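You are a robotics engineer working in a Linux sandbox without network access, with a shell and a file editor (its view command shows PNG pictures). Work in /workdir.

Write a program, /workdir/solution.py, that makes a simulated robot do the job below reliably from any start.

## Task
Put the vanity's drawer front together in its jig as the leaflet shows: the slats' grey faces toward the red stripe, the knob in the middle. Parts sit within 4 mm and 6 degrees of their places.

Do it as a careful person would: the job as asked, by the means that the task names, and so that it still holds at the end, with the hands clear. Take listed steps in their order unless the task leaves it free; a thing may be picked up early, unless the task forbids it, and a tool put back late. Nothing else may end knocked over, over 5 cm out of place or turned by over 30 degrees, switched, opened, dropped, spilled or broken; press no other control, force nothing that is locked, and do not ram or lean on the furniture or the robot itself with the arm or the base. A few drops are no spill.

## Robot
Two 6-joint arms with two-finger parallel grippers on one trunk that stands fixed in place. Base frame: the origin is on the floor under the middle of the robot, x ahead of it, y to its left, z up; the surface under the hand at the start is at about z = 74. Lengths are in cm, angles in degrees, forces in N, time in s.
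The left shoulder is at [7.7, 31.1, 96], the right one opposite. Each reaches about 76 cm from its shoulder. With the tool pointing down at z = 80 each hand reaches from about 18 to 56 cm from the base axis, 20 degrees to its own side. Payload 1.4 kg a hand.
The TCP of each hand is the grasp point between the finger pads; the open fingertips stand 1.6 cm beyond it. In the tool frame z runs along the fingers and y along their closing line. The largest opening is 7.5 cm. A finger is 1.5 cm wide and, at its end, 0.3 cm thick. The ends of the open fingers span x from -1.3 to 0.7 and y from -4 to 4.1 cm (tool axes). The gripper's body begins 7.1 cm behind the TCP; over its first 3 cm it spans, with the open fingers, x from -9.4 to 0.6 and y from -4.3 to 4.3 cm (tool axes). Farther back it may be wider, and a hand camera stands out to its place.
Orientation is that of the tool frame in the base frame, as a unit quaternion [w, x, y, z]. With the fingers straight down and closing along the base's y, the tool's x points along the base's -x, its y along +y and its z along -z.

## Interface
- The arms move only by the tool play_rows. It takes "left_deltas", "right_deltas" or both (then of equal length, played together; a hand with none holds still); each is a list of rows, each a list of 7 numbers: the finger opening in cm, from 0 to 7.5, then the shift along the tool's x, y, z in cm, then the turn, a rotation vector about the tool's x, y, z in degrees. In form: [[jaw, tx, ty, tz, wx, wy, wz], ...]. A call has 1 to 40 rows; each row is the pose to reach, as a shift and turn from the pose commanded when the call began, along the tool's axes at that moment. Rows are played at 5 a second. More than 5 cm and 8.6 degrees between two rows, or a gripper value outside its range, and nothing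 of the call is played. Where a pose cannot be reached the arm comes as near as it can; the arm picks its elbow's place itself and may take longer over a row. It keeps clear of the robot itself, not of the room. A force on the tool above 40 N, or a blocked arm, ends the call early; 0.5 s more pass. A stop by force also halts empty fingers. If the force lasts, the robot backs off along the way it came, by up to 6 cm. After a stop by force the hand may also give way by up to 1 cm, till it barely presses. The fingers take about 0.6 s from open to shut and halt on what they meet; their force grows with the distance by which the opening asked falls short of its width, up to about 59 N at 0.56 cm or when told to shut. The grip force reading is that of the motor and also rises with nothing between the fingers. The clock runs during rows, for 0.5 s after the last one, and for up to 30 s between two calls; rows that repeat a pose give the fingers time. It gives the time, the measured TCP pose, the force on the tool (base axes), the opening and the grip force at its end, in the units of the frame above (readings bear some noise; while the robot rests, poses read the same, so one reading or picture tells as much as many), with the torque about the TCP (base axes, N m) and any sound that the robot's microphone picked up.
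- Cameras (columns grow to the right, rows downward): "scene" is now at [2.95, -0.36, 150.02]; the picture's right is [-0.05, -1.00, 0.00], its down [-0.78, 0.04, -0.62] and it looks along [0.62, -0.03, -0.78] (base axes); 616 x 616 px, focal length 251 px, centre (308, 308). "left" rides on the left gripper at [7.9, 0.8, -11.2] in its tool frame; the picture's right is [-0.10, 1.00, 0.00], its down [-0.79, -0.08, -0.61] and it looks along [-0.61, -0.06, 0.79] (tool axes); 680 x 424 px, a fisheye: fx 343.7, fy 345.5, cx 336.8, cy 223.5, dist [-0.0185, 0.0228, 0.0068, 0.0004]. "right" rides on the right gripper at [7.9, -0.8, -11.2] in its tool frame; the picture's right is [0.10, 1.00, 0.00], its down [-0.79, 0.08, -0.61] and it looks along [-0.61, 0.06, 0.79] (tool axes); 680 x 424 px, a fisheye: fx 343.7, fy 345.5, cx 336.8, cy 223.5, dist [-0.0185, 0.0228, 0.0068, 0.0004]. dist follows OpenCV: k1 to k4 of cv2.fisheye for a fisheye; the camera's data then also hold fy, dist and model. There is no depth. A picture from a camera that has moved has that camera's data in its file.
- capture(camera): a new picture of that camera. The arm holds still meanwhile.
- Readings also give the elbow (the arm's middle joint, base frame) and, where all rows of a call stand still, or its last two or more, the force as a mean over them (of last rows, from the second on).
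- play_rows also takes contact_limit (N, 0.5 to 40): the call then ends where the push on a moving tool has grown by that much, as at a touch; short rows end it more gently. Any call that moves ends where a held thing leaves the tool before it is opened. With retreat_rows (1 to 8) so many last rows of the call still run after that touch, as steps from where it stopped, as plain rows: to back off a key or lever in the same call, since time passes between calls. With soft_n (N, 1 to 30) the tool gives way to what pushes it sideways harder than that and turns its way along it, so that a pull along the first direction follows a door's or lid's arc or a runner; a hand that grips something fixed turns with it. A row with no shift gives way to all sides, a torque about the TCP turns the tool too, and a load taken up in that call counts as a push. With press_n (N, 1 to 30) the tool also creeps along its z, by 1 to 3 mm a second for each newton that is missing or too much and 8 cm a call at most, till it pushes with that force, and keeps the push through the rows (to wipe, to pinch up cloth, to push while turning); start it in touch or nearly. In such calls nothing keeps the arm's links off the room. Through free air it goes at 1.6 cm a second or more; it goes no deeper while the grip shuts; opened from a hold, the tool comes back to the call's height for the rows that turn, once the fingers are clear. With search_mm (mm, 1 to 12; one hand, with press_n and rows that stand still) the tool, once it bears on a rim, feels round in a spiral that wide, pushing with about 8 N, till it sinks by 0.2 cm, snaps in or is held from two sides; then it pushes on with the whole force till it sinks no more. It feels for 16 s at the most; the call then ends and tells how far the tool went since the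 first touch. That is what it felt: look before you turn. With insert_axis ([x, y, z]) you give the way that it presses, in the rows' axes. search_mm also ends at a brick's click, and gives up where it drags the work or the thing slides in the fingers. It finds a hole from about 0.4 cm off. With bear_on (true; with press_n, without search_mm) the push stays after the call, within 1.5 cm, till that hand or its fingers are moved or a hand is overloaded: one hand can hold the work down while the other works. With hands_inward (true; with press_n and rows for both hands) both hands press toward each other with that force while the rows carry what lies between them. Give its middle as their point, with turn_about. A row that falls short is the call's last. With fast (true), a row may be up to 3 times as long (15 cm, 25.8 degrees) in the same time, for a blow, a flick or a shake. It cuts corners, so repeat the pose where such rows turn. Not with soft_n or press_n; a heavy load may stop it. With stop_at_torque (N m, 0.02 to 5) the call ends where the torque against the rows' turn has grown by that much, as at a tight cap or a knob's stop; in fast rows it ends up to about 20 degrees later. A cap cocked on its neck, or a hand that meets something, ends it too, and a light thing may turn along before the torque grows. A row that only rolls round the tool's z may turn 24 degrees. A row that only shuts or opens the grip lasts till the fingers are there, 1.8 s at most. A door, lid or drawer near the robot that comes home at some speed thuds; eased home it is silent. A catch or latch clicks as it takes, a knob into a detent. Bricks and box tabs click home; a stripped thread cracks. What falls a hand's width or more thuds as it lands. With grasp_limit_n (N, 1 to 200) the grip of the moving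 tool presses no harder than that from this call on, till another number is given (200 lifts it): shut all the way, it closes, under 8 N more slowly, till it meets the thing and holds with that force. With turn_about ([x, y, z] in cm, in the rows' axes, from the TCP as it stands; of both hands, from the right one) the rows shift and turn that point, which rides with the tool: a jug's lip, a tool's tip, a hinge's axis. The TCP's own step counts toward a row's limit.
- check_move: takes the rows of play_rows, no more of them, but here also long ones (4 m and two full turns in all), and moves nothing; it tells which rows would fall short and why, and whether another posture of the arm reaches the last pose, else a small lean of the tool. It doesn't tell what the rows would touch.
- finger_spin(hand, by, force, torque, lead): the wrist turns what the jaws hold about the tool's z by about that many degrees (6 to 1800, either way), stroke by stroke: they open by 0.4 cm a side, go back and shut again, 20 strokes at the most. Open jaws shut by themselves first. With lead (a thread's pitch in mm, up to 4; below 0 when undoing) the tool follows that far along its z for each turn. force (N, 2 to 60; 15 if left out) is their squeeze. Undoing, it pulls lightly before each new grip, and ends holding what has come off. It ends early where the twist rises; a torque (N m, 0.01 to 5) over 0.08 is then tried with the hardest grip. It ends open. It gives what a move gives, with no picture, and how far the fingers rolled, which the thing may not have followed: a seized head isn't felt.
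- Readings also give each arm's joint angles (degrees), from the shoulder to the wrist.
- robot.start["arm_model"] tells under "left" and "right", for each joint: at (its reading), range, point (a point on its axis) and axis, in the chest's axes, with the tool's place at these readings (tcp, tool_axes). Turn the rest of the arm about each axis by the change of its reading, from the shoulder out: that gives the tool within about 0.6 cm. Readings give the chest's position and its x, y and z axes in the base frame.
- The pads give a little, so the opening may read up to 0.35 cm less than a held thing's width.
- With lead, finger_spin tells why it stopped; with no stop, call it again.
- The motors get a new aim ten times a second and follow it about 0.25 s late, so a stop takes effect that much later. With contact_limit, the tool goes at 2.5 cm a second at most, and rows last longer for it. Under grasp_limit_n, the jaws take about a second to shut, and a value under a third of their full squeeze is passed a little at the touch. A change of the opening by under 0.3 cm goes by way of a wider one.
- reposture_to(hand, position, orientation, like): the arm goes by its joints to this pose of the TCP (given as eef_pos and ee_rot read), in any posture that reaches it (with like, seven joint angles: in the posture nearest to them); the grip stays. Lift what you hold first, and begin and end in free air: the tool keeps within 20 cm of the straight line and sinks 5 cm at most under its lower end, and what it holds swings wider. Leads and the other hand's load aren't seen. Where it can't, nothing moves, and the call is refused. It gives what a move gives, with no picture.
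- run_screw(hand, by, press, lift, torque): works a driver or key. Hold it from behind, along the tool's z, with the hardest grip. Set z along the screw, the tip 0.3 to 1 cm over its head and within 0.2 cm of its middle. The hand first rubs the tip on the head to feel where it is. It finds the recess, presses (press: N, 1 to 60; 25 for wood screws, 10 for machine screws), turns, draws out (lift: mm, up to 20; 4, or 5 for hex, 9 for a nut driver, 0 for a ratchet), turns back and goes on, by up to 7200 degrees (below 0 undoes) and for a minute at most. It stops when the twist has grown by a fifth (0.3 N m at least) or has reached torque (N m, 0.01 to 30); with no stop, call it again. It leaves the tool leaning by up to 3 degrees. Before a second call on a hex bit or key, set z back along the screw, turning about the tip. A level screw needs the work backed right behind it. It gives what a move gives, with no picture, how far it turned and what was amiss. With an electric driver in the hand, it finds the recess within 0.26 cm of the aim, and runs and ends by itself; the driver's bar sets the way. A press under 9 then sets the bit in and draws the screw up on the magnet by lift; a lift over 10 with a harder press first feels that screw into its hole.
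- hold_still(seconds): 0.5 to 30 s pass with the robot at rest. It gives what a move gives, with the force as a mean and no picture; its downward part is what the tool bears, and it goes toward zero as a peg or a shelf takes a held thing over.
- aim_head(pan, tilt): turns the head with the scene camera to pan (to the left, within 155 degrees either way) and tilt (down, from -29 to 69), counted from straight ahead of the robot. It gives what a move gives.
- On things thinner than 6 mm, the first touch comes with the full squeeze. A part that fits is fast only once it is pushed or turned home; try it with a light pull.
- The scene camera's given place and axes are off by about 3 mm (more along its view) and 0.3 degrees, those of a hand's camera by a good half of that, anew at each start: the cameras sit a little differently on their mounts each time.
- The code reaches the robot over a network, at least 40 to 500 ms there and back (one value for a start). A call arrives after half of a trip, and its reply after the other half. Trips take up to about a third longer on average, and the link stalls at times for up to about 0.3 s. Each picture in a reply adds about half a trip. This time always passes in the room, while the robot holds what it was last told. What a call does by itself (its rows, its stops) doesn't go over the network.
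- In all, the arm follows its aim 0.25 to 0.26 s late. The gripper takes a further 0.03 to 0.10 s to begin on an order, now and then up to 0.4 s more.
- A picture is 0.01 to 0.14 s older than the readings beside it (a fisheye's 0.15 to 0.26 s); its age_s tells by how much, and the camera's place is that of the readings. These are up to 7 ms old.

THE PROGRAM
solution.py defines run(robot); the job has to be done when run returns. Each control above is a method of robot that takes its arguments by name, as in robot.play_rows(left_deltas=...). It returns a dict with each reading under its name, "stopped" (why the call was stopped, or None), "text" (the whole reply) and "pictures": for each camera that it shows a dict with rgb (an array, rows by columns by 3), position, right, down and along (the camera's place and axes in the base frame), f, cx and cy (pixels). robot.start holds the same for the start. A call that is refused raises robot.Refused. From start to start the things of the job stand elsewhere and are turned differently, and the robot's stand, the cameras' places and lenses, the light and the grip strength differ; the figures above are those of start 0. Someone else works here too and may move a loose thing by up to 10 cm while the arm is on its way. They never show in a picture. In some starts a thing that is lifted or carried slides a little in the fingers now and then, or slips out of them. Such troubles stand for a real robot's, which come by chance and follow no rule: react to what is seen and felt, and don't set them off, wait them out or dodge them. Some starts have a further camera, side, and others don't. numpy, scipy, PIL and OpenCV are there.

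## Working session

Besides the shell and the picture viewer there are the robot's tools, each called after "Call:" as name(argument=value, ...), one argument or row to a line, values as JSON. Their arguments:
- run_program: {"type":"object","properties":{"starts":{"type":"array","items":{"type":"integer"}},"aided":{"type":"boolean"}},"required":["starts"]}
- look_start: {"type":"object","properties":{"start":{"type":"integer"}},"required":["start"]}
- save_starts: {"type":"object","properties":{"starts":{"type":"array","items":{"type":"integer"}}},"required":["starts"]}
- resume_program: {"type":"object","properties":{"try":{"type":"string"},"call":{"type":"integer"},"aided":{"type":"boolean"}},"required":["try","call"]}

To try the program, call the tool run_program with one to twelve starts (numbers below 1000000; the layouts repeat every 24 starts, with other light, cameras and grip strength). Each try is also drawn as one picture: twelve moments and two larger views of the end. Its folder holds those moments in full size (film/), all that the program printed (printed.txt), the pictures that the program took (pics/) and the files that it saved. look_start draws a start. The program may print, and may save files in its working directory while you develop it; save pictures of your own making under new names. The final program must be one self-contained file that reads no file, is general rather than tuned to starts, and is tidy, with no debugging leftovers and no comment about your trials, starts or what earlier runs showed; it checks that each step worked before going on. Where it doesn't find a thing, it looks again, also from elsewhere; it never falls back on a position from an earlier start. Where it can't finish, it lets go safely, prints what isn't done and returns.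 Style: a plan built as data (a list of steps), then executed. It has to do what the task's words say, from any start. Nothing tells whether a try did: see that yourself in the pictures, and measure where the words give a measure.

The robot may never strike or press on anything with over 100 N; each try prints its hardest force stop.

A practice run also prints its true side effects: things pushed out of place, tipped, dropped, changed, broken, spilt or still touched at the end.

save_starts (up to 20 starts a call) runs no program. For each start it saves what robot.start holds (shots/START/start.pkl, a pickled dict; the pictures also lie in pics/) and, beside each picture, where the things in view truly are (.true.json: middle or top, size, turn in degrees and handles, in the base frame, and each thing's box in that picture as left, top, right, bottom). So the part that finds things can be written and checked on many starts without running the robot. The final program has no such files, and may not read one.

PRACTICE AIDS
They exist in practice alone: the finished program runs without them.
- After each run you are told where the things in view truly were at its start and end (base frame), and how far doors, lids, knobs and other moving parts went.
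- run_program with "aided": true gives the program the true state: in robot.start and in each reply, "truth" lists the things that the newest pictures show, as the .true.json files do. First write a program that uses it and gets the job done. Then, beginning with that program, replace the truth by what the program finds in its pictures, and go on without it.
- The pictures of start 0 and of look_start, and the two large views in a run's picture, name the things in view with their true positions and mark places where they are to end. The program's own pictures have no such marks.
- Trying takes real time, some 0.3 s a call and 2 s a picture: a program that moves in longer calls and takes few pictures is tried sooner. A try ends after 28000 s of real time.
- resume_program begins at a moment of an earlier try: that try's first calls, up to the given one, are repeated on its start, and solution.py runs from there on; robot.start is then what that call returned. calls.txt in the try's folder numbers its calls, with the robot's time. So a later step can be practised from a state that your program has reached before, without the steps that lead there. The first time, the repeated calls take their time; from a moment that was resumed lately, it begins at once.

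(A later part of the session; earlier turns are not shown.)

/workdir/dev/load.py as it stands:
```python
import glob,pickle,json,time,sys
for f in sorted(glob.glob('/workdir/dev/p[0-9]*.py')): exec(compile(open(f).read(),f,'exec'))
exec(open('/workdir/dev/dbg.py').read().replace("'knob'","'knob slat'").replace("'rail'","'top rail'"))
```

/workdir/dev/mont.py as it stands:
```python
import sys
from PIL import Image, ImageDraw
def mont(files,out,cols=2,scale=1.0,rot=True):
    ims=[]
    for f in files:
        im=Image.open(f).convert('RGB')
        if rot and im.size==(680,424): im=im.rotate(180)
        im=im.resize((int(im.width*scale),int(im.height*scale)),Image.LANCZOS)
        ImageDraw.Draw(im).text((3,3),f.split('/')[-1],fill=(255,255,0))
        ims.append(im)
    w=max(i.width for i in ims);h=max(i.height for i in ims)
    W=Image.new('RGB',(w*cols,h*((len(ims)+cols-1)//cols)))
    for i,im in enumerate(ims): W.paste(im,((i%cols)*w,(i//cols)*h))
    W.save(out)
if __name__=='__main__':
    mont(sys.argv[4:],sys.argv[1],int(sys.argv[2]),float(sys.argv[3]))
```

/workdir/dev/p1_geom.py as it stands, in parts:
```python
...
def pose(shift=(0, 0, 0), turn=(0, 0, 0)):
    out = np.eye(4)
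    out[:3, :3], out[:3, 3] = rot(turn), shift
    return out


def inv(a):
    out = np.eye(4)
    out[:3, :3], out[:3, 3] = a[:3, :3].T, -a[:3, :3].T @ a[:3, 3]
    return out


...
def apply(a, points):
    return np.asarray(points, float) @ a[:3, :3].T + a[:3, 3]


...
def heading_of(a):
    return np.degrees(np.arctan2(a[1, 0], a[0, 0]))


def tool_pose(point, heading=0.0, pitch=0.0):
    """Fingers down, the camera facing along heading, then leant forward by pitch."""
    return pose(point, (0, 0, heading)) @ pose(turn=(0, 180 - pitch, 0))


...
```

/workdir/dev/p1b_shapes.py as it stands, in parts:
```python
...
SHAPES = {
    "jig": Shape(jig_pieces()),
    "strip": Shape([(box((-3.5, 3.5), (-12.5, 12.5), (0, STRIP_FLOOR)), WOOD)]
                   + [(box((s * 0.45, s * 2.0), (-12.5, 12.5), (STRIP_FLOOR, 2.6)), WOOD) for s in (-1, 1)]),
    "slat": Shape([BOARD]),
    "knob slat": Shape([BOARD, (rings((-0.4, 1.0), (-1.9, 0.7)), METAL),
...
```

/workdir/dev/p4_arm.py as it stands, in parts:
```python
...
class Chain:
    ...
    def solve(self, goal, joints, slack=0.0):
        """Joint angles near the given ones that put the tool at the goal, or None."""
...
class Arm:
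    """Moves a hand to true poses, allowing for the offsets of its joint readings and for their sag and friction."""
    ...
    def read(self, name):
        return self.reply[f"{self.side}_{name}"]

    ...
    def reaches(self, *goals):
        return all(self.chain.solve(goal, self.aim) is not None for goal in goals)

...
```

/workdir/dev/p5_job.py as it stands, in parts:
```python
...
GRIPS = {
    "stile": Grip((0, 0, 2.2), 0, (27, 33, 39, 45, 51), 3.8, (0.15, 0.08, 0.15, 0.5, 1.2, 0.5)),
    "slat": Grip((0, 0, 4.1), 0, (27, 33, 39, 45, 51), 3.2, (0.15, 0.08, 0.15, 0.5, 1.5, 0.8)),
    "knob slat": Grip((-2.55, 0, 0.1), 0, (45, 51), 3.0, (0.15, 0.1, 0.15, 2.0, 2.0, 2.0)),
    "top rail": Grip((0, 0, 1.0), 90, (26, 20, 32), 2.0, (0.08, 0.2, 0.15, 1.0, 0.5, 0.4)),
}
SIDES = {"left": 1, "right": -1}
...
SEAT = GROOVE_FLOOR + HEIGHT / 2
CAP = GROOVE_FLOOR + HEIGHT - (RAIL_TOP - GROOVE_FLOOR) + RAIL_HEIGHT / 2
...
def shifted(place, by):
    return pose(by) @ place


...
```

```bash
cd /workdir; head -c 14000 runs/008_start0/log.txt | cut -c1-230
```

```text
== survey [] 0s
  fit#1 r5 jig:0.98
      jig [ 0.    0.51  0.   -0.    0.   -0.04]  at [47.93 -5.29 74.   -0.    0.   -0.04]
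  fit#2 r5 strip:0.69
      strip [ 0.49  0.23  0.    0.   -0.    2.19]  at [ 46.96  25.81  74.     0.    -0.   -16.81]
  fit#3 r5 strip:0.77
      strip [ 0.19  0.28  0.   -0.    0.   -1.21]  at [ 54.33 -26.53  74.    -0.     0.   -13.21]
  fit#4 r5 top rail:0.95
      top rail [-0.27 -0.42  0.   -0.    0.    1.36]  at [ 34.15 -25.6   76.25  -0.     0.    -1.64]
== do [Step(part='stile', hand='left', y=10.01)] 5s
== calibrate [] 5s
 left go<rise n17 t7.5 at [40.31 -0.29 96.03] err [-0.12 -0.    0.03] F[-2.9, 4.5, -0.7] w7.5 
   truth lelea [73.5, -14.2, 87.3] y-1 t0
  fit#5 r24 jig:0.98
      tool [-0.43  0.54  0.75 -0.03  0.86  1.26] 
== pick ['stile'] 15s
 left go<rise n10 t11.0 at [40.04 27.75 90.97] err [-0.23 -0.08 -0.02] F[0.5, -0.2, -0.6] w7.5 
   truth 
  fit#6 r12 strip:0.77
      tool [ 0.29  0.03  0.45  0.18  0.02 -0.01] 
      strip [-0.03 -0.43  0.    0.    0.    4.14]  at [ 47.66  26.73  74.     0.     0.   -16.67]
   rough 0.017 9.5
   rough 0.012 -3.1
   rough 0.326 3.3
  fit#7 r7 strip:0.98 slat:0.88 slat:0.88 stile:0.92 knob slat:0.92
      tool [ 0.01  0.    0.01  0.    0.01 -0.  ] 
      strip [-0.02  0.    0.    0.    0.    0.06]  at [ 47.64  26.74  74.     0.     0.   -16.61]
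      slat [0.   0.15 0.01 0.02 0.62 0.05]  at [ 50.4   35.98  80.11   0.11   0.61 -16.56]
      slat [0.   0.11 0.01 0.05 0.48 0.01]  at [ 46.79  23.87  80.11   0.12   0.47 -16.61]
      stile [ 0.01 -0.02  0.01 -0.15 -0.07  0.04]  at [ 44.93  17.61  80.11  -0.15  -0.05 -16.58]
      knob slat [-0.01  0.19 -0.01 -0.1  -1.98  0.01]  at [ 48.63  30.09  80.09  -0.39  -1.96 -16.61]
 left go<pick n5 t13.5 at [41.4  18.47 87.69] err [-0.17 -0.17  0.08] F[-0.4, 0.7, -0.1] w6.01 
   truth 
  fit#8 r12 strip:0.98 slat:0.93 slat:0.94 stile:0.96 knob slat:0.93
      tool [-0.11  0.1  -0.27 -0.07 -0.05 -0.04] 
      strip [ 0.11 -0.54 -0.    0.   -0.   -0.18]  at [ 47.59  26.19  74.     0.     0.   -16.79]
      stile [ 0.01  0.03  0.01  0.12  0.21 -0.02]  at [ 44.87  17.1   80.12  -0.     0.14 -16.77]
 left go<pick n18 t18.2 at [44.83 17.1  82.26] err [-0.05  0.01 -0.06] F[-0.6, 0.3, -0.1] w6.01 
 left grip<close_on n3 t19.6 at [44.88 17.17 82.29] err [ 0.    0.07 -0.04] F[-0.6, -0.8, 0.3] w3.68 
 left ease<pick n9 t22.0 at [44.65 17.14 84.48] err [-0.23 -0.02 -0.4 ] F[-1.7, 0.3, -1.7] w3.68 held [ -3.31  22.44   8.32   0.08   0.87 -16.71] 
== put [Step(part='stile', hand='left', y=10.01)] 35s
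 left go<rise n12 t25.1 at [40.32  4.74 96.1 ] err [-0.12  0.02  0.1 ] F[-0.7, 0.3, 0.7] w3.68 held [-7.8  10.01 19.94 -0.32  5.34 -0.31] 
   truth drsti [39.6, 5.0, 93.8] y-1 t5 | lelea [73.5, -14.2, 87.3] y-1 t0
  fit#9 r12 jig:0.98 stile:0.95
      tool [ 0.14  0.05 -0.21  0.22  0.16  0.28] 
      stile [-0.03  0.01 -0.31  0.25 -0.08 -0.13]  in jig [-8.08 10.07 19.78 -0.17  5.43 -0.79]
 left go<put n4 t27.0 at [45.32  4.64 90.36] err [-0.13 -0.08 -0.04] F[-1.5, 2.0, -0.4] w3.68 held [-2.64  9.92 13.89 -0.1   0.17  0.13] 
== enter [1.8999999999999995, (0.15, 0.07, 0)] 46s
 left go<line_up n15 t30.7 at [47.85  4.74 87.61] err [-0.1   0.02 -0.2 ] F[0.0, 0.8, -0.4] w3.68 held [-0.11 10.03 11.13  0.1   0.2  -0.04] 
   truth drsti [47.6, 4.7, 85.4] y0 t0 | lelea [73.5, -14.2, 87.3] y-1 t0
  fit#10 r12 jig:0.96 stile:0.95
      tool [-0.02 -0.32 -0.17  0.27  0.06  0.11] 
      stile [ 0.02 -0.   -0.01  0.02  0.08 -0.05]  in jig [-0.15  9.71 11.27 -0.07  0.34 -0.31]
 left go<line_up n13 t34.4 at [47.77  4.78 87.54] err [-0.16  0.06 -0.28] F[1.3, -0.3, -0.6] w3.68 held [-0.18 10.08 11.05  0.31  0.47  0.01] 
   truth drsti [47.6, 5.0, 85.2] y0 t1 | lelea [73.5, -14.2, 87.3] y-1 t0
  fit#11 r7 jig:0.98 stile:0.95
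      tool [ 0.02 -0.02 -0.01 -0.01  0.02  0.12] 
      stile [ 0.01 -0.   -0.    0.01  0.06 -0.04]  in jig [-0.2  10.07 11.04  0.38  0.55 -0.14]
 left go<line_up n13 t38.0 at [47.86  4.76 87.79] err [-0.06  0.04 -0.04] F[-0.2, -0.5, 0.2] w3.68 held [-0.08 10.05 11.29  0.03  0.29 -0.1 ] 
   truth drsti [47.7, 5.1, 85.5] y0 t0 | lelea [73.5, -14.2, 87.3] y-1 t0
  fit#12 r7 jig:0.98 stile:0.95
      tool [-0.06  0.05  0.02 -0.09 -0.08 -0.14] 
      stile [ 0.   -0.   -0.   -0.02  0.04 -0.04]  in jig [-0.01 10.1  11.3   0.02  0.25  0.03]
 left ease<lower n11 t41.2 at [48.08  4.69 86.52] err [ 0.16 -0.03  0.29] F[0.3, 0.1, 0.8] w3.68 held [ 0.18  9.98 10.02 -0.1  -0.45  0.23] 
 left ease<put n11 t44.1 at [48.05  4.66 85.29] err [ 0.14 -0.06  0.36] F[-0.5, 0.4, 0.3] w3.68 held [ 0.16  9.94  8.79 -0.18 -0.57  0.1 ] 
 left grip<release n3 t45.5 at [48.04  4.7  85.31] err [ 0.13 -0.02  0.39] F[-0.6, 0.8, 0.4] w5.3 
 left ease<put n10 t48.1 at [46.65  4.66 87.98] err [ 0.   -0.05  0.01] F[0.1, 0.6, -0.8] w5.3 
== check [10.01] 82s
 left go<check n5 t49.7 at [39.75 -0.24 92.74] err [-0.18  0.05 -0.26] F[0.3, 0.0, -0.1] w7.51 
   truth drsti [48.0, 5.0, 83.0] y0 t0 | lelea [73.5, -14.2, 87.3] y-1 t0
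  fit#13 r12 jig:0.98 stile:0.88
      tool [-0.03  0.3   0.1  -0.56 -0.06 -0.23] 
      stile [ 0.   -0.09  0.1  -0.18  0.4   0.05]  in jig [ 0.    9.92  9.03 -0.18  0.4   0.05]
== do [Step(part='stile', hand='right', y=-10.01)] 87s
 left go<rise n15 t53.9 at [28.99 41.99 99.14] err [-0.01 -0.01  0.14] F[-0.8, -0.1, -0.2] w7.51 
== calibrate [] 90s
 right go<rise n13 t57.2 at [ 40.24 -10.54  95.83] err [-0.19 -0.25 -0.17] F[-1.9, -1.8, -0.2] w7.5 
   truth drsti [48.0, 5.0, 83.0] y0 t0 | lelea [73.5, -14.2, 87.3] y-1 t0
  fit#14 r24 jig:0.99
      tool [ 0.01 -0.62 -0.   -1.66  0.43  1.78] 
== pick ['stile'] 97s
 right go<rise n7 t60.0 at [ 47.49 -24.96  91.22] err [-0.03 -0.03  0.22] F[0.9, 0.3, 0.2] w7.5 
   truth drsti [48.0, 5.0, 83.0] y0 t0 | lelea [73.5, -14.2, 87.3] y-1 t0
  fit#15 r12 strip:0.82
      tool [-0.04 -0.03 -0.03 -0.02 -0.09  0.  ] 
      strip [-0.34  0.51 -0.   -0.    0.   -1.26]  at [ 54.36 -26.84  74.    -0.     0.   -12.96]
   rough 0.008 -4.9
   rough 0.016 8.7
  fit#16 r7 strip:0.98 slat:0.94 stile:0.87 slat:0.88
      tool [-0.   -0.   -0.01 -0.04 -0.    0.02] 
      strip [ 0.    0.02 -0.   -0.   -0.   -0.02]  at [ 54.37 -26.82  74.    -0.     0.   -12.98]
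      slat [ 0.   -0.04  0.01 -0.06  0.79 -0.01]  at [ 53.26 -31.63  80.11   0.03   0.79 -12.99]
      stile [ 0.    0.04  0.   -0.22 -0.52  0.15]  at [ 54.83 -24.83  80.1   -0.27  -0.49 -12.83]
      slat [-0.    0.3  -0.01  0.01 -0.55 -0.13]  at [ 56.39 -18.05  80.09  -0.05  -0.54 -13.11]
 right go<pick n3 t62.1 at [ 51.31 -24.02  87.72] err [-0.05 -0.    0.15] F[-5.2, -0.8, -0.9] w6.0 
   truth drsti [48.0, 5.0, 83.0] y0 t0 | lelea [73.5, -14.2, 87.3] y-1 t0
  fit#17 r7 strip:0.98 slat:0.88 stile:0.96 slat:0.94
      tool [ 0.02 -0.    0.03 -0.15 -0.03  0.07] 
      strip [ 0.05  0.02  0.   -0.    0.   -0.31]  at [ 54.42 -26.81  74.    -0.     0.   -13.29]
      stile [ 0.01 -0.01 -0.   -0.13  0.02 -0.06]  at [ 54.9  -24.83  80.1   -0.4   -0.46 -13.19]
 right go<pick n17 t66.6 at [ 54.77 -24.81  82.1 ] err [-0.11  0.01 -0.2 ] F[0.2, -0.5, -0.1] w6.0 
 right grip<close_on n3 t67.8 at [ 54.78 -24.74  82.19] err [-0.1   0.08 -0.11] F[-4.1, -2.3, 0.5] w3.73 
 right ease<pick n9 t70.2 at [ 54.57 -24.82  84.15] err [-0.21 -0.08 -0.64] F[0.3, 0.9, -2.6] w3.73 held [  6.75 -19.57   8.06  -0.59   0.24 -13.32] 
== put [Step(part='stile', hand='right', y=-10.01)] 115s
 right go<rise n13 t73.5 at [ 40.37 -15.49  95.84] err [-0.05 -0.19 -0.16] F[0.8, 1.0, -0.4] w3.73 held [ -7.63 -10.21  19.75  -0.12   5.14  -0.12] 
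   truth drsti [48.0, 5.0, 83.0] y0 t0 | drsti [40.2, -15.0, 93.9] y0 t6 | lelea [73.5, -14.2, 87.3] y-1 t0
  fit#18 r12 jig:0.98 stile:0.93 stile:0.83
      tool [-0.08 -0.03  0.04  0.03  0.16 -0.06] 
      stile [-0.02  0.23  0.16 -0.28  0.25  0.05]  in jig [ -7.55 -10.    19.91  -0.44   5.55  -0.02]
 right go<put n4 t75.5 at [ 45.14 -15.45  90.  ] err [-0.19  0.09  0.15] F[-0.2, 0.0, 0.2] w3.73 held [-2.69 -9.91 14.08  0.15  0.01  0.02] 
== enter [1.8999999999999995, (0.15, 0.07, 0)] 127s
 right go<line_up n15 t79.1 at [ 47.62 -15.59  86.9 ] err [-0.2  -0.04 -0.36] F[0.4, -0.8, -1.6] w3.73 held [ -0.21 -10.07  10.97  -0.34   0.37   0.14] 
   truth drsti [48.0, 5.0, 83.0] y0 t0 | drsti [47.6, -15.0, 84.9] y0 t1 | lelea [73.5, -14.2, 87.3] y-1 t0
  fit#19 r12 jig:0.99 stile:0.94 stile:0.85
      tool [ 0.13  0.03  0.05 -0.17  0.13 -0.13] 
      stile [-0.01  0.01  0.   -0.18  0.06  0.03]  in jig [ -0.31 -10.03  10.87  -0.42   0.56   0.36]
 right go<line_up n13 t82.9 at [ 47.78 -15.6   87.12] err [-0.04 -0.05 -0.13] F[0.6, 0.3, -1.0] w3.73 held [ -0.06 -10.06  11.2   -0.04   0.41   0.22] 
   truth drsti [48.0, 5.0, 83.0] y0 t0 | drsti [47.8, -14.9, 85.3] y0 t1 | lelea [73.5, -14.2, 87.3] y-1 t0
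  fit#20 r7 jig:0.98 stile:0.93 stile:0.84
      tool [ 0.01  0.09  0.02 -0.04 -0.07 -0.1 ] 
      stile [ 0.02  0.02 -0.   -0.32  0.01  0.03]  in jig [-0.04 -9.95 11.17 -0.37  0.35  0.36]
 right ease<lower n11 t86.2 at [ 47.91 -15.54  85.82] err [0.11 0.05 0.16] F[-0.8, -0.1, -0.4] w3.73 held [ 0.12 -9.96  9.89  0.05 -0.35 -0.01] 
 right ease<put n11 t89.0 at [ 47.88 -15.55  84.8 ] err [0.08 0.04 0.45] F[-0.1, 0.0, 1.7] w3.73 held [ 0.1  -9.97  8.88  0.07 -0.59 -0.12] 
 right grip<release n3 t90.4 at [ 47.86 -15.59  84.77] err [0.06 0.   0.42] F[-0.2, -0.3, 0.0] w5.34 
 right ease<put n10 t93.1 at [ 46.44 -15.62  87.41] err [-0.03  0.   -0.02] F[0.5, 0.7, 0.5] w5.34 
== check [-10.01] 159s
 right go<check n5 t94.7 at [ 39.91 -10.24  92.85] err [-0.02  0.06 -0.15] F[0.6, 0.0, 0.4] w7.51 
   truth drsti [48.0, 5.0, 83.0] y0 t0 | drsti [48.0, -15.0, 83.0] y0 t0 | lelea [73.5, -14.2, 87.3] y-1 t0
  fit#21 r12 jig:0.99 stile:0.94 stile:0.92
      tool [-0.04 -0.09 -0.17  0.18  0.01  0.09] 
      stile [ 0.    0.02 -0.02 -0.18  0.2   0.09]  in jig [ 0.    9.94  9.01 -0.36  0.6   0.14]
      stile [ 0.    0.01  0.07  0.3   0.69 -0.02]  in jig [  0.   -10.     9.     0.3    0.69  -0.02]
== do [Step(part='slat', hand='right', y=-6.5)] 164s
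== pick ['slat'] 164s
 right go<rise n7 t97.3 at [ 47.46 -25.25  91.22] err [-0.14 -0.05  0.22] F[-4.0, 0.2, -1.3] w7.51 
   truth drsti [48.0, 5.0, 83.0] y0 t0 | drsti [48.0, -15.0, 83.0] y0 t0 | lelea [73.5, -14.2, 87.3] y-1 t0
  fit#22 r12 strip:0.87
      tool [-0.06 -0.02 -0.05  0.05  0.01 -0.04] 
      strip [-0.57  0.35 -0.    0.   -0.   -0.96]  at [ 54.28 -26.85  74.    -0.     0.   -12.75]
   rough 0.007 -4.9
   rough 0.015 8.7
   rough 0.215 1.7
  fit#23 r7 strip:0.96 slat:0.94 slat:0.94 knob slat:0.28
      tool [ 0.   -0.    0.   -0.02 -0.01  0.01] 
      strip [ 0.    0.01  0.   -0.    0.   -0.04]  at [ 54.28 -26.84  74.    -0.     0.   -12.78]
      slat [ 0.   -0.02  0.01 -0.08  0.81  0.01]  at [ 53.2  -31.64  80.11   0.01   0.82 -12.77]
      slat [ 0.    0.3  -0.   -0.04 -0.49 -0.13]  at [ 56.27 -18.06  80.1   -0.09  -0.48 -12.91]
      knob slat [ 0.01 -0.43  0.01  0.05  1.34 -0.02]  at [ 54.57 -25.61  80.11   0.2    1.33 -12.81]
 right go<pick n5 t99.9 at [ 52.98 -17.25  87.82] err [0.18 0.01 0.25] F[-4.4, -1.1, -0.4] w5.39 
   truth drsti [48.0, 5.0, 83.0] y0 t0 | drsti [48.0, -15.0, 83.0] y0 t0 | lelea [73.5, -14.2, 87.3] y-1 t0
  fit#24 r12 strip:0.98 slat:0.88 slat:0.75
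      tool [ 0.07 -0.06  0.07 -0.3  -0.02  0.17] 
      strip [ 0.12  0.29  0.   -0.    0.   -0.45]  at [ 54.46 -26.58  74.    -0.     0.   -13.23]
      slat [ 0.   -0.   -0.    0.02  0.37 -0.01]  at [ 56.53 -17.83  80.1   -0.04  -0.12 -13.37]
 right go<pick n17 t104.3 at [ 56.57 -17.79  84.4 ] err [0.06 0.03 0.2 ] F[-1.6, -0.7, -0.4] w5.39 
 right grip<close_on n3 t105.5 at [ 56.58 -17.77  84.45] err [0.06 0.05 0.25] F[3.2, 1.6, 2.2] w3.09 
 right ease<pick n9 t107.9 at [ 56.57 -17.81  86.77] err [-0.01 -0.04 -0.28] F[1.0, -0.2, -0.1] w3.09 held [  8.6  -12.49   8.42  -0.11   0.11 -13.48] 
== put [Step(part='slat', hand='right', y=-6.5)] 183s
 right go<rise n12 t111.2 at [ 40.29 -11.88  95.99] err [-0.13 -0.09 -0.01] F[3.5, 2.0, 0.5] w3.09 held [-8.11 -6.61 17.67 -0.37  5.61  0.05] 
   truth drsti [48.0, 5.0, 83.0] y0 t0 | plsla [39.8, -11.3, 91.8] y0 t5 | drsti [48.0, -15.0, 83.0] y0 t0 | lelea [73.5, -14.2, 87.3] y-1 t0
  fit#25 r12 jig:0.98 stile:0.94 stile:0.92 slat:0.90
      tool [-0.    0.08 -0.04  0.46 -0.01 -0.26] 
      slat [ 0.05  0.28  0.07  0.31 -1.54 -0.02]  in jig [-8.07 -6.28 17.76 -0.59  4.07  0.07]
 right go<put n4 t113.1 at [ 45.43 -10.55  92.46] err [-0.11 -0.12  0.09] F[-0.8, -1.4, -0.5] w3.09 held [-2.6  -5.47 14.18 -6.49 -0.08 -0.2 ] 
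== enter [1.8999999999999995, (0.15, 0, 0)] 194s
 right go<line_up n15 t116.8 at [ 48.   -10.38  89.89] err [-0.04  0.05  0.12] F[1.1, -0.1, 0.1] w3.09 held [-0.03 -5.34 11.61 -6.98 -0.08 -0.08] 
   truth drsti [48.0, 5.0, 83.0] y0 t0 | plsla [47.8, -10.2, 85.7] y0 t7 | drsti [48.0, -15.0, 83.0] y0 t0 | lelea [73.5, -14.2, 87.3] y-1 t0
  fit#26 r12 jig:0.98 stile:0.95 stile:0.89 slat:0.93
      tool [ 0.06  0.05  0.09 -0.08 -0.19  0.12] 
      slat [-0.01  0.01 -0.    0.05 -0.    0.  ]  in jig [-0.04 -5.28 11.49 -6.81 -0.28 -0.14]
 right ease<lower n10 t119.9 at [ 48.23 -10.47  88.36] err [ 0.18 -0.03  0.19] F[0.8, 0.8, -0.6] w3.09 held [ 0.22 -5.42 10.07 -6.9  -0.52 -0.27] 
 right ease<put n10 t122.5 at [ 48.23 -11.02  87.43] err [ 0.18  0.17 -0.09] F[2.3, 1.0, -0.1] w3.09 held [ 0.21 -5.96  9.14 -6.81 -0.42 -0.14] 
 right ease<put n6 t124.3 at [ 48.19 -10.93  87.29] err [0.14 0.01 0.22] F[1.0, 0.6, -0.1] w3.09 held [ 0.17 -5.86  9.   -6.73 -0.42  0.  ] 
 right grip<release n3 t125.7 at [ 48.13 -10.98  87.13] err [ 0.08 -0.04  0.06] F[0.6, 0.8, 0.5] w3.7 
 right ease<put n10 t128.4 at [ 48.19 -10.6   90.17] err [ 0.08  0.01 -0.15] F[1.0, 0.4, 0.3] w3.7 
== check [-6.5] 217s
 right go<check n4 t129.8 at [40.01 -8.57 92.83] err [ 0.08 -0.04 -0.17] F[1.0, -0.2, -1.0] w7.48 
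   truth drsti [48.0, 5.0, 83.0] y0 t0 | plsla [48.0, -11.5, 82.9] y0 t0 | drsti [48.0, -15.0, 83.0] y0 t0 | lelea [73.5, -14.2, 87.3] y-1 t0
  fit#27 r12 jig:0.99 stile:0.93 stile:0.91 slat:0.86
      tool [-0.03 -0.01 -0.1   0.11  0.
```

```bash
cd /workdir; cd runs/008_start0; python3 ../../dev/mont.py ../../v/a.png 3 0.62 fit_007a.jpg fit_008a.jpg fit_009a.jpg fit_012a.jpg fit_023a.jpg fit_026a.jpg fit_027a.jpg fit_032a.jpg fit_033a.jpg; tail -c +14000 log.txt | grep -v truth | cut -c1-170 | tail -42 | head -24
```

```text
 left ease<put n6 t167.2 at [48.14  0.05 87.43] err [ 0.1  -0.    0.28] F[-0.7, 0.4, 0.1] w3.1 held [ 0.13  5.86  9.07  6.59 -0.41 -0.14] 
 left grip<release n3 t168.4 at [48.17  0.04 87.46] err [ 0.13 -0.02  0.31] F[-1.1, 1.0, 0.7] w3.72 
 left ease<put n10 t171.1 at [48.25 -0.26 90.83] err [0.11 0.07 0.19] F[1.7, -0.5, 0.2] w3.72 
== check [6.5] 286s
 left go<check n4 t172.5 at [39.98 -1.94 92.95] err [ 0.04  0.1  -0.05] F[0.2, 0.1, -0.3] w7.5 
  fit#34 r12 jig:0.98 stile:0.90 stile:0.86 slat:0.87 slat:0.81
      tool [ 0.39  0.44  0.32 -0.58  0.49 -0.18] 
      stile [-0.   -0.07  0.06  0.48  0.3   0.05]  in jig [0.   9.89 9.05 0.02 0.93 0.26]
      stile [ 0.   -0.04 -0.01  1.43  0.01  0.02]  in jig [  0.   -10.03   8.95   1.47   0.9   -0.01]
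      slat [ 0.   -0.04 -0.03  1.18 -0.02  0.09]  in jig [ 0.   -6.51  8.87  0.62  0.26  0.07]
      slat [-0.   -0.14  0.01  0.37  0.24 -0.  ]  in jig [-0.    6.36  8.94  0.37  0.24 -0.  ]
== do [Step(part='slat', hand='left', y=3.27)] 291s
== pick ['slat'] 291s
 left go<rise n11 t175.9 at [40.74 28.55 91.19] err [-0.03 -0.07  0.19] F[2.0, 0.3, -0.4] w7.5 
  fit#35 r12 strip:0.88
      tool [ 0.12  0.01  0.26  0.14 -0.15 -0.09] 
      strip [-0.6  -0.18  0.    0.    0.    0.44]  at [ 47.39  26.85  74.     0.     0.   -16.43]
   rough 0.015 9.4
   rough 0.336 3.3
  fit#36 r7 strip:0.98 slat:0.88 knob slat:0.93
      tool [ 0.    0.    0.    0.02  0.01 -0.01] 
      strip [-0.01 -0.01  0.    0.   -0.    0.04]  at [ 47.37  26.84  74.     0.     0.   -16.38]
      slat [0.   0.26 0.01 0.16 1.35 0.04]  at [ 50.1   36.11  80.11   0.35   1.32 -16.34]
      knob slat [-0.02  0.18 -0.01 -0.04 -2.23  0.  ]  at [ 48.34  30.19  80.09  -0.36  -2.21 -16.38]
```

View /workdir/v/a.png

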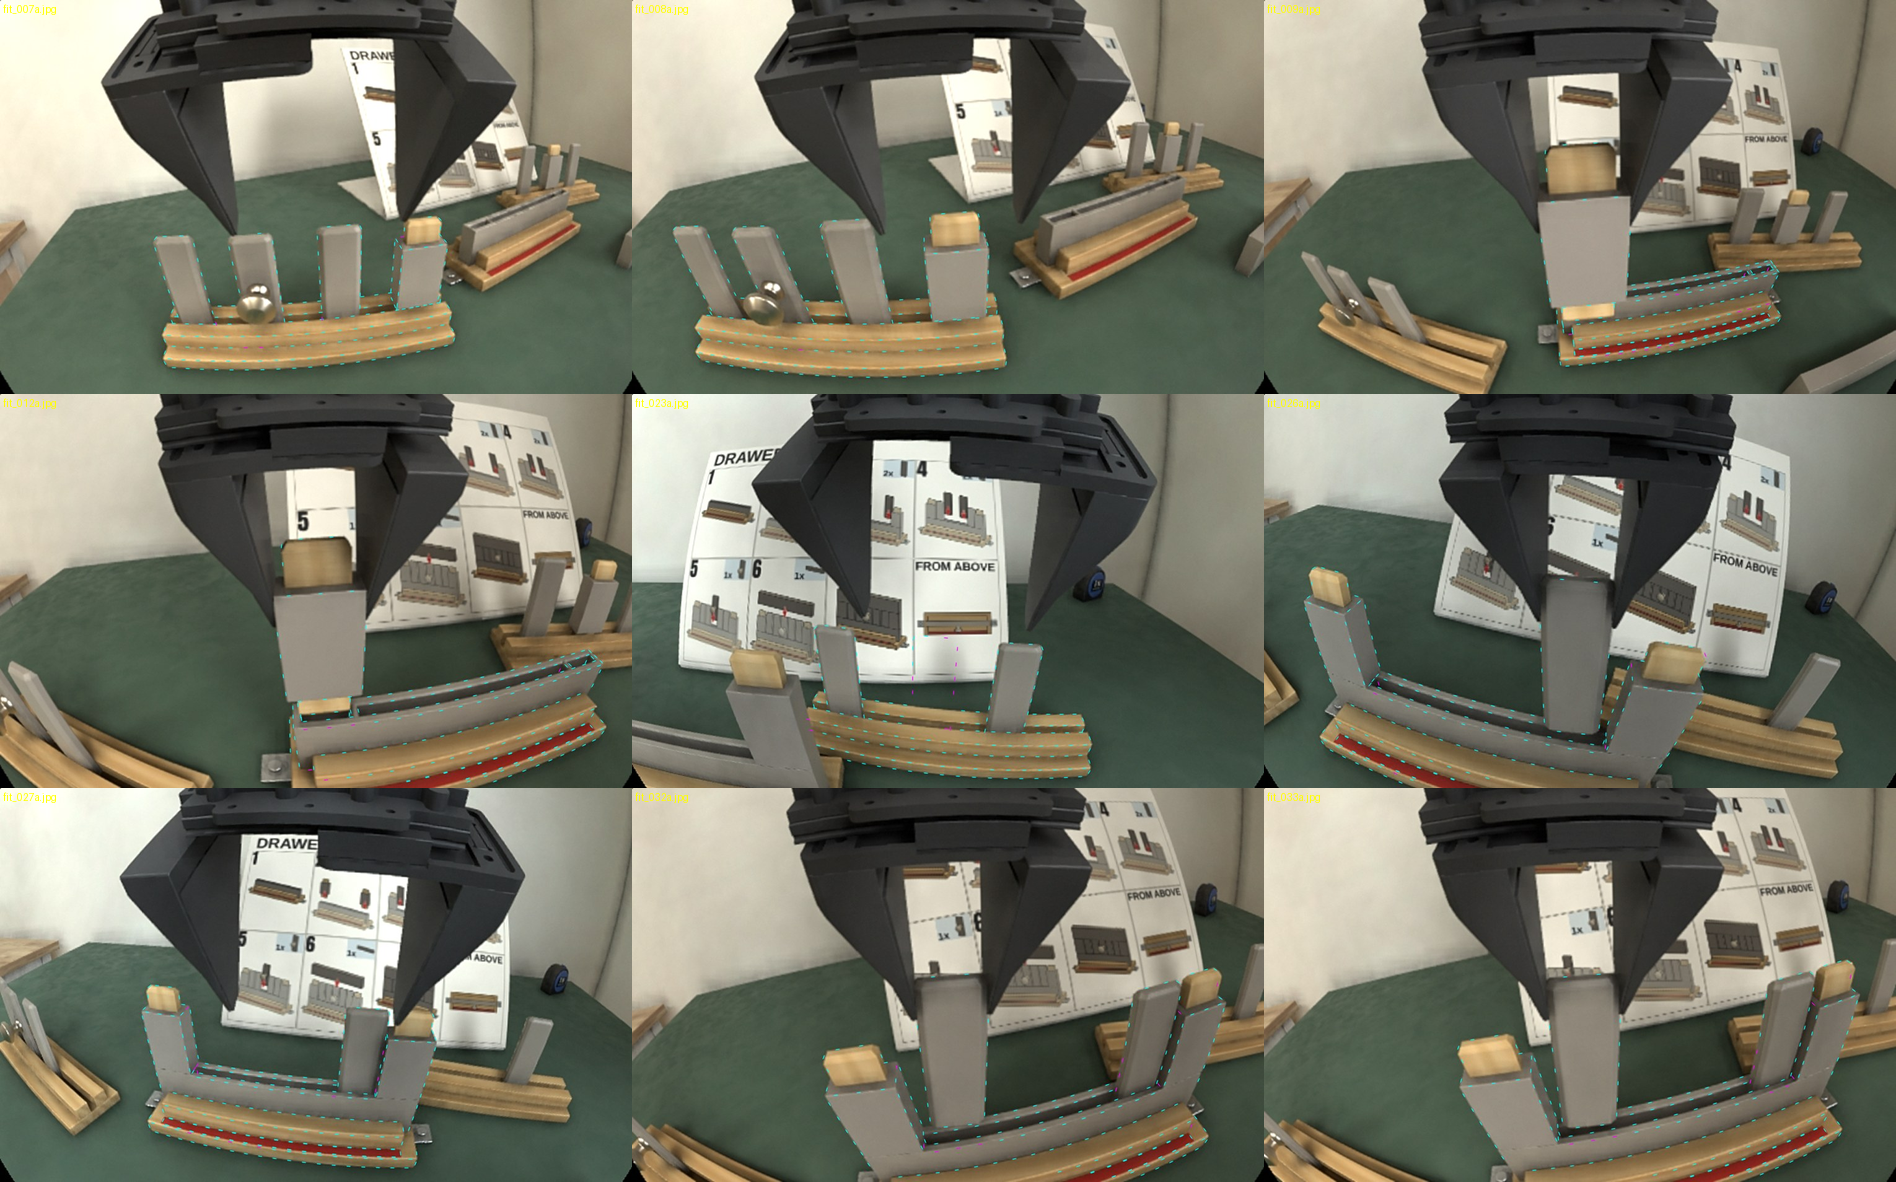

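```bash
cd /workdir; cat > dev/t_reach2.py <<'EOF'
exec(open('dev/load.py').read())
L=pickle.load(open('dev/layouts.pkl','rb'))
class R: start=pickle.load(open('shots/0/start.pkl','rb'))
A={s:Arm(R,s) for s in SIDES}
for s,a in A.items(): a.aim=a.chain.solve(tool_pose((40,25*SIDES[s],92),0,30),a.aim)
jig=pose((48,-5,74))
def dist(p,P,sh):
    q=apply(inv(P),p);return np.linalg.norm(q-np.clip(q,sh.low,sh.high))
def lean(y):
    o=np.sign(y);c=pose((0,-o*1.6,-4.9));return pose((0,y,SEAT))@c@pose(turn=(7*o,0,0))@inv(c)
for s,y,k in(('left',10,'stile'),('left',6.5,'slat'),('left',3.27,'slat'),('right',-3.27,'slat'),('left',0,'knob slat')):
    H=lean(y) if k=='slat' else pose((0,y,SEAT))
    print(s,y,[p for p in range(21,55,3) if A[s].reaches(jig@shifted(H,(0,0,11 if y==0 else 3.2))@tool_pose(GRIPS[k].point,0,p))])
print('rail at jig',[p for p in range(10,40,2) if A['right'].reaches(jig@pose((0,0,CAP+3.2))@tool_pose((0,0,1),90,p))])
for i in L:
    out=[]
    for k,P in L[i]['truth']:
        if k in('slat','stile','knob slat'):
            a=A['left' if P[1,3]>-5 else 'right'];ok=[]
            for p in range(21,55,3):
                G=P@tool_pose(GRIPS[k].point,0,p)
                if k=='knob slat' and p<45: continue
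                if a.reaches(G,shifted(G,(0,0,4))):
                    c=apply(G,(8.6,0,-12.1));d=min(dist(c,jig@pose((0,y,SEAT)),SHAPES['stile']) for y in(-10,-7,-4,4,7,10))
                    ok.append((p,d))
            if not ok: out.append(f'{k} NONE')
            elif ok[0][0]>36 and k!='knob slat' or ok[0][0]>45 or min(d for p,d in ok if p<=max(ok[0][0],39))<5: out.append(f'{k}{P[:2,3].round()} '+' '.join(f'{p}:{d:.1f}' for p,d in ok[:5]))
        if k=='top rail':
            a=A['right']
            r={h:[p for p in(20,26,32) if a.reaches(*[shifted(P@tool_pose((0,0,1),h,p),(0,0,z)) for z in(0,5)])] for h in(90,-90)}
            if len(r[90])<3: out.append(f'rail {P[:2,3].round()} {heading_of(P):.0f} {r}')
    if out: print(i,out)
EOF
python3 dev/t_reach2.py
```

```text
left 10 [21, 24, 27, 30, 33, 36, 39, 42, 45, 48, 51, 54]
left 6.5 [21, 24, 27, 30, 33, 36, 39, 42, 45, 48, 51, 54]
left 3.27 [27, 30, 33, 36, 39, 42, 45, 48, 51, 54]
right -3.27 [21, 24, 27, 30, 33, 36, 39, 42, 45, 48, 51, 54]
left 0 [27, 30, 33, 36, 39, 42, 45, 48, 51, 54]
rail at jig [14, 16, 18, 20, 22, 24, 26, 28, 30, 32, 34, 36, 38]
0 ['slat[ 56. -17.] 21:5.3 24:5.0 27:4.7 30:4.5 33:4.4']
4 ['rail [ 37. -31.] 24 {90: [], -90: [20, 26, 32]}']
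8 ['stile[62.  7.] 36:0.0 39:0.0 42:0.0 45:0.0 48:0.0', 'slat[60. 14.] 27:5.2 30:4.8 33:4.4 36:4.1 39:3.9', 'rail [ 32. -35.] 1 {90: [20, 26], -90: [20, 26, 32]}']
9 ['rail [ 40. -30.] 14 {90: [20, 26], -90: [20, 26, 32]}']
10 ['slat[ 62. -16.] 33:1.9 36:1.2 39:0.4 42:0.0 45:0.0', 'stile[ 59. -22.] 21:2.7 24:2.0 27:1.3 30:0.6 33:0.2']
11 ['stile[58.  4.] 39:1.9 42:2.0 45:2.2 48:2.3 51:2.3', 'slat[56. 10.] 24:4.8 27:4.6 30:4.3 33:4.2 36:4.2']
13 ['slat[ 63. -21.] 30:2.8 33:2.1 36:1.3 39:0.6 42:0.3']
17 ['slat[ 57. -22.] 21:5.9 24:5.5 27:5.2 30:5.0 33:4.8']
18 ['stile[61. 16.] 27:4.2 30:3.9 33:3.7 36:3.6 39:3.5', 'rail [ 42. -37.] 17 {90: [], -90: [20, 26, 32]}']
19 ['slat[ 61. -22.] 24:4.4 27:3.8 30:3.2 33:2.6 36:2.1', 'rail [ 40. -30.] 11 {90: [20, 26], -90: [20, 26, 32]}']
20 ['rail [ 37. -36.] 26 {90: [], -90: [20, 26, 32]}']
23 ['slat[ 60. -14.] 24:3.9 27:3.2 30:2.6 33:2.0 36:1.5', 'rail [ 45. -39.] 29 {90: [], -90: [20, 26, 32]}']
```

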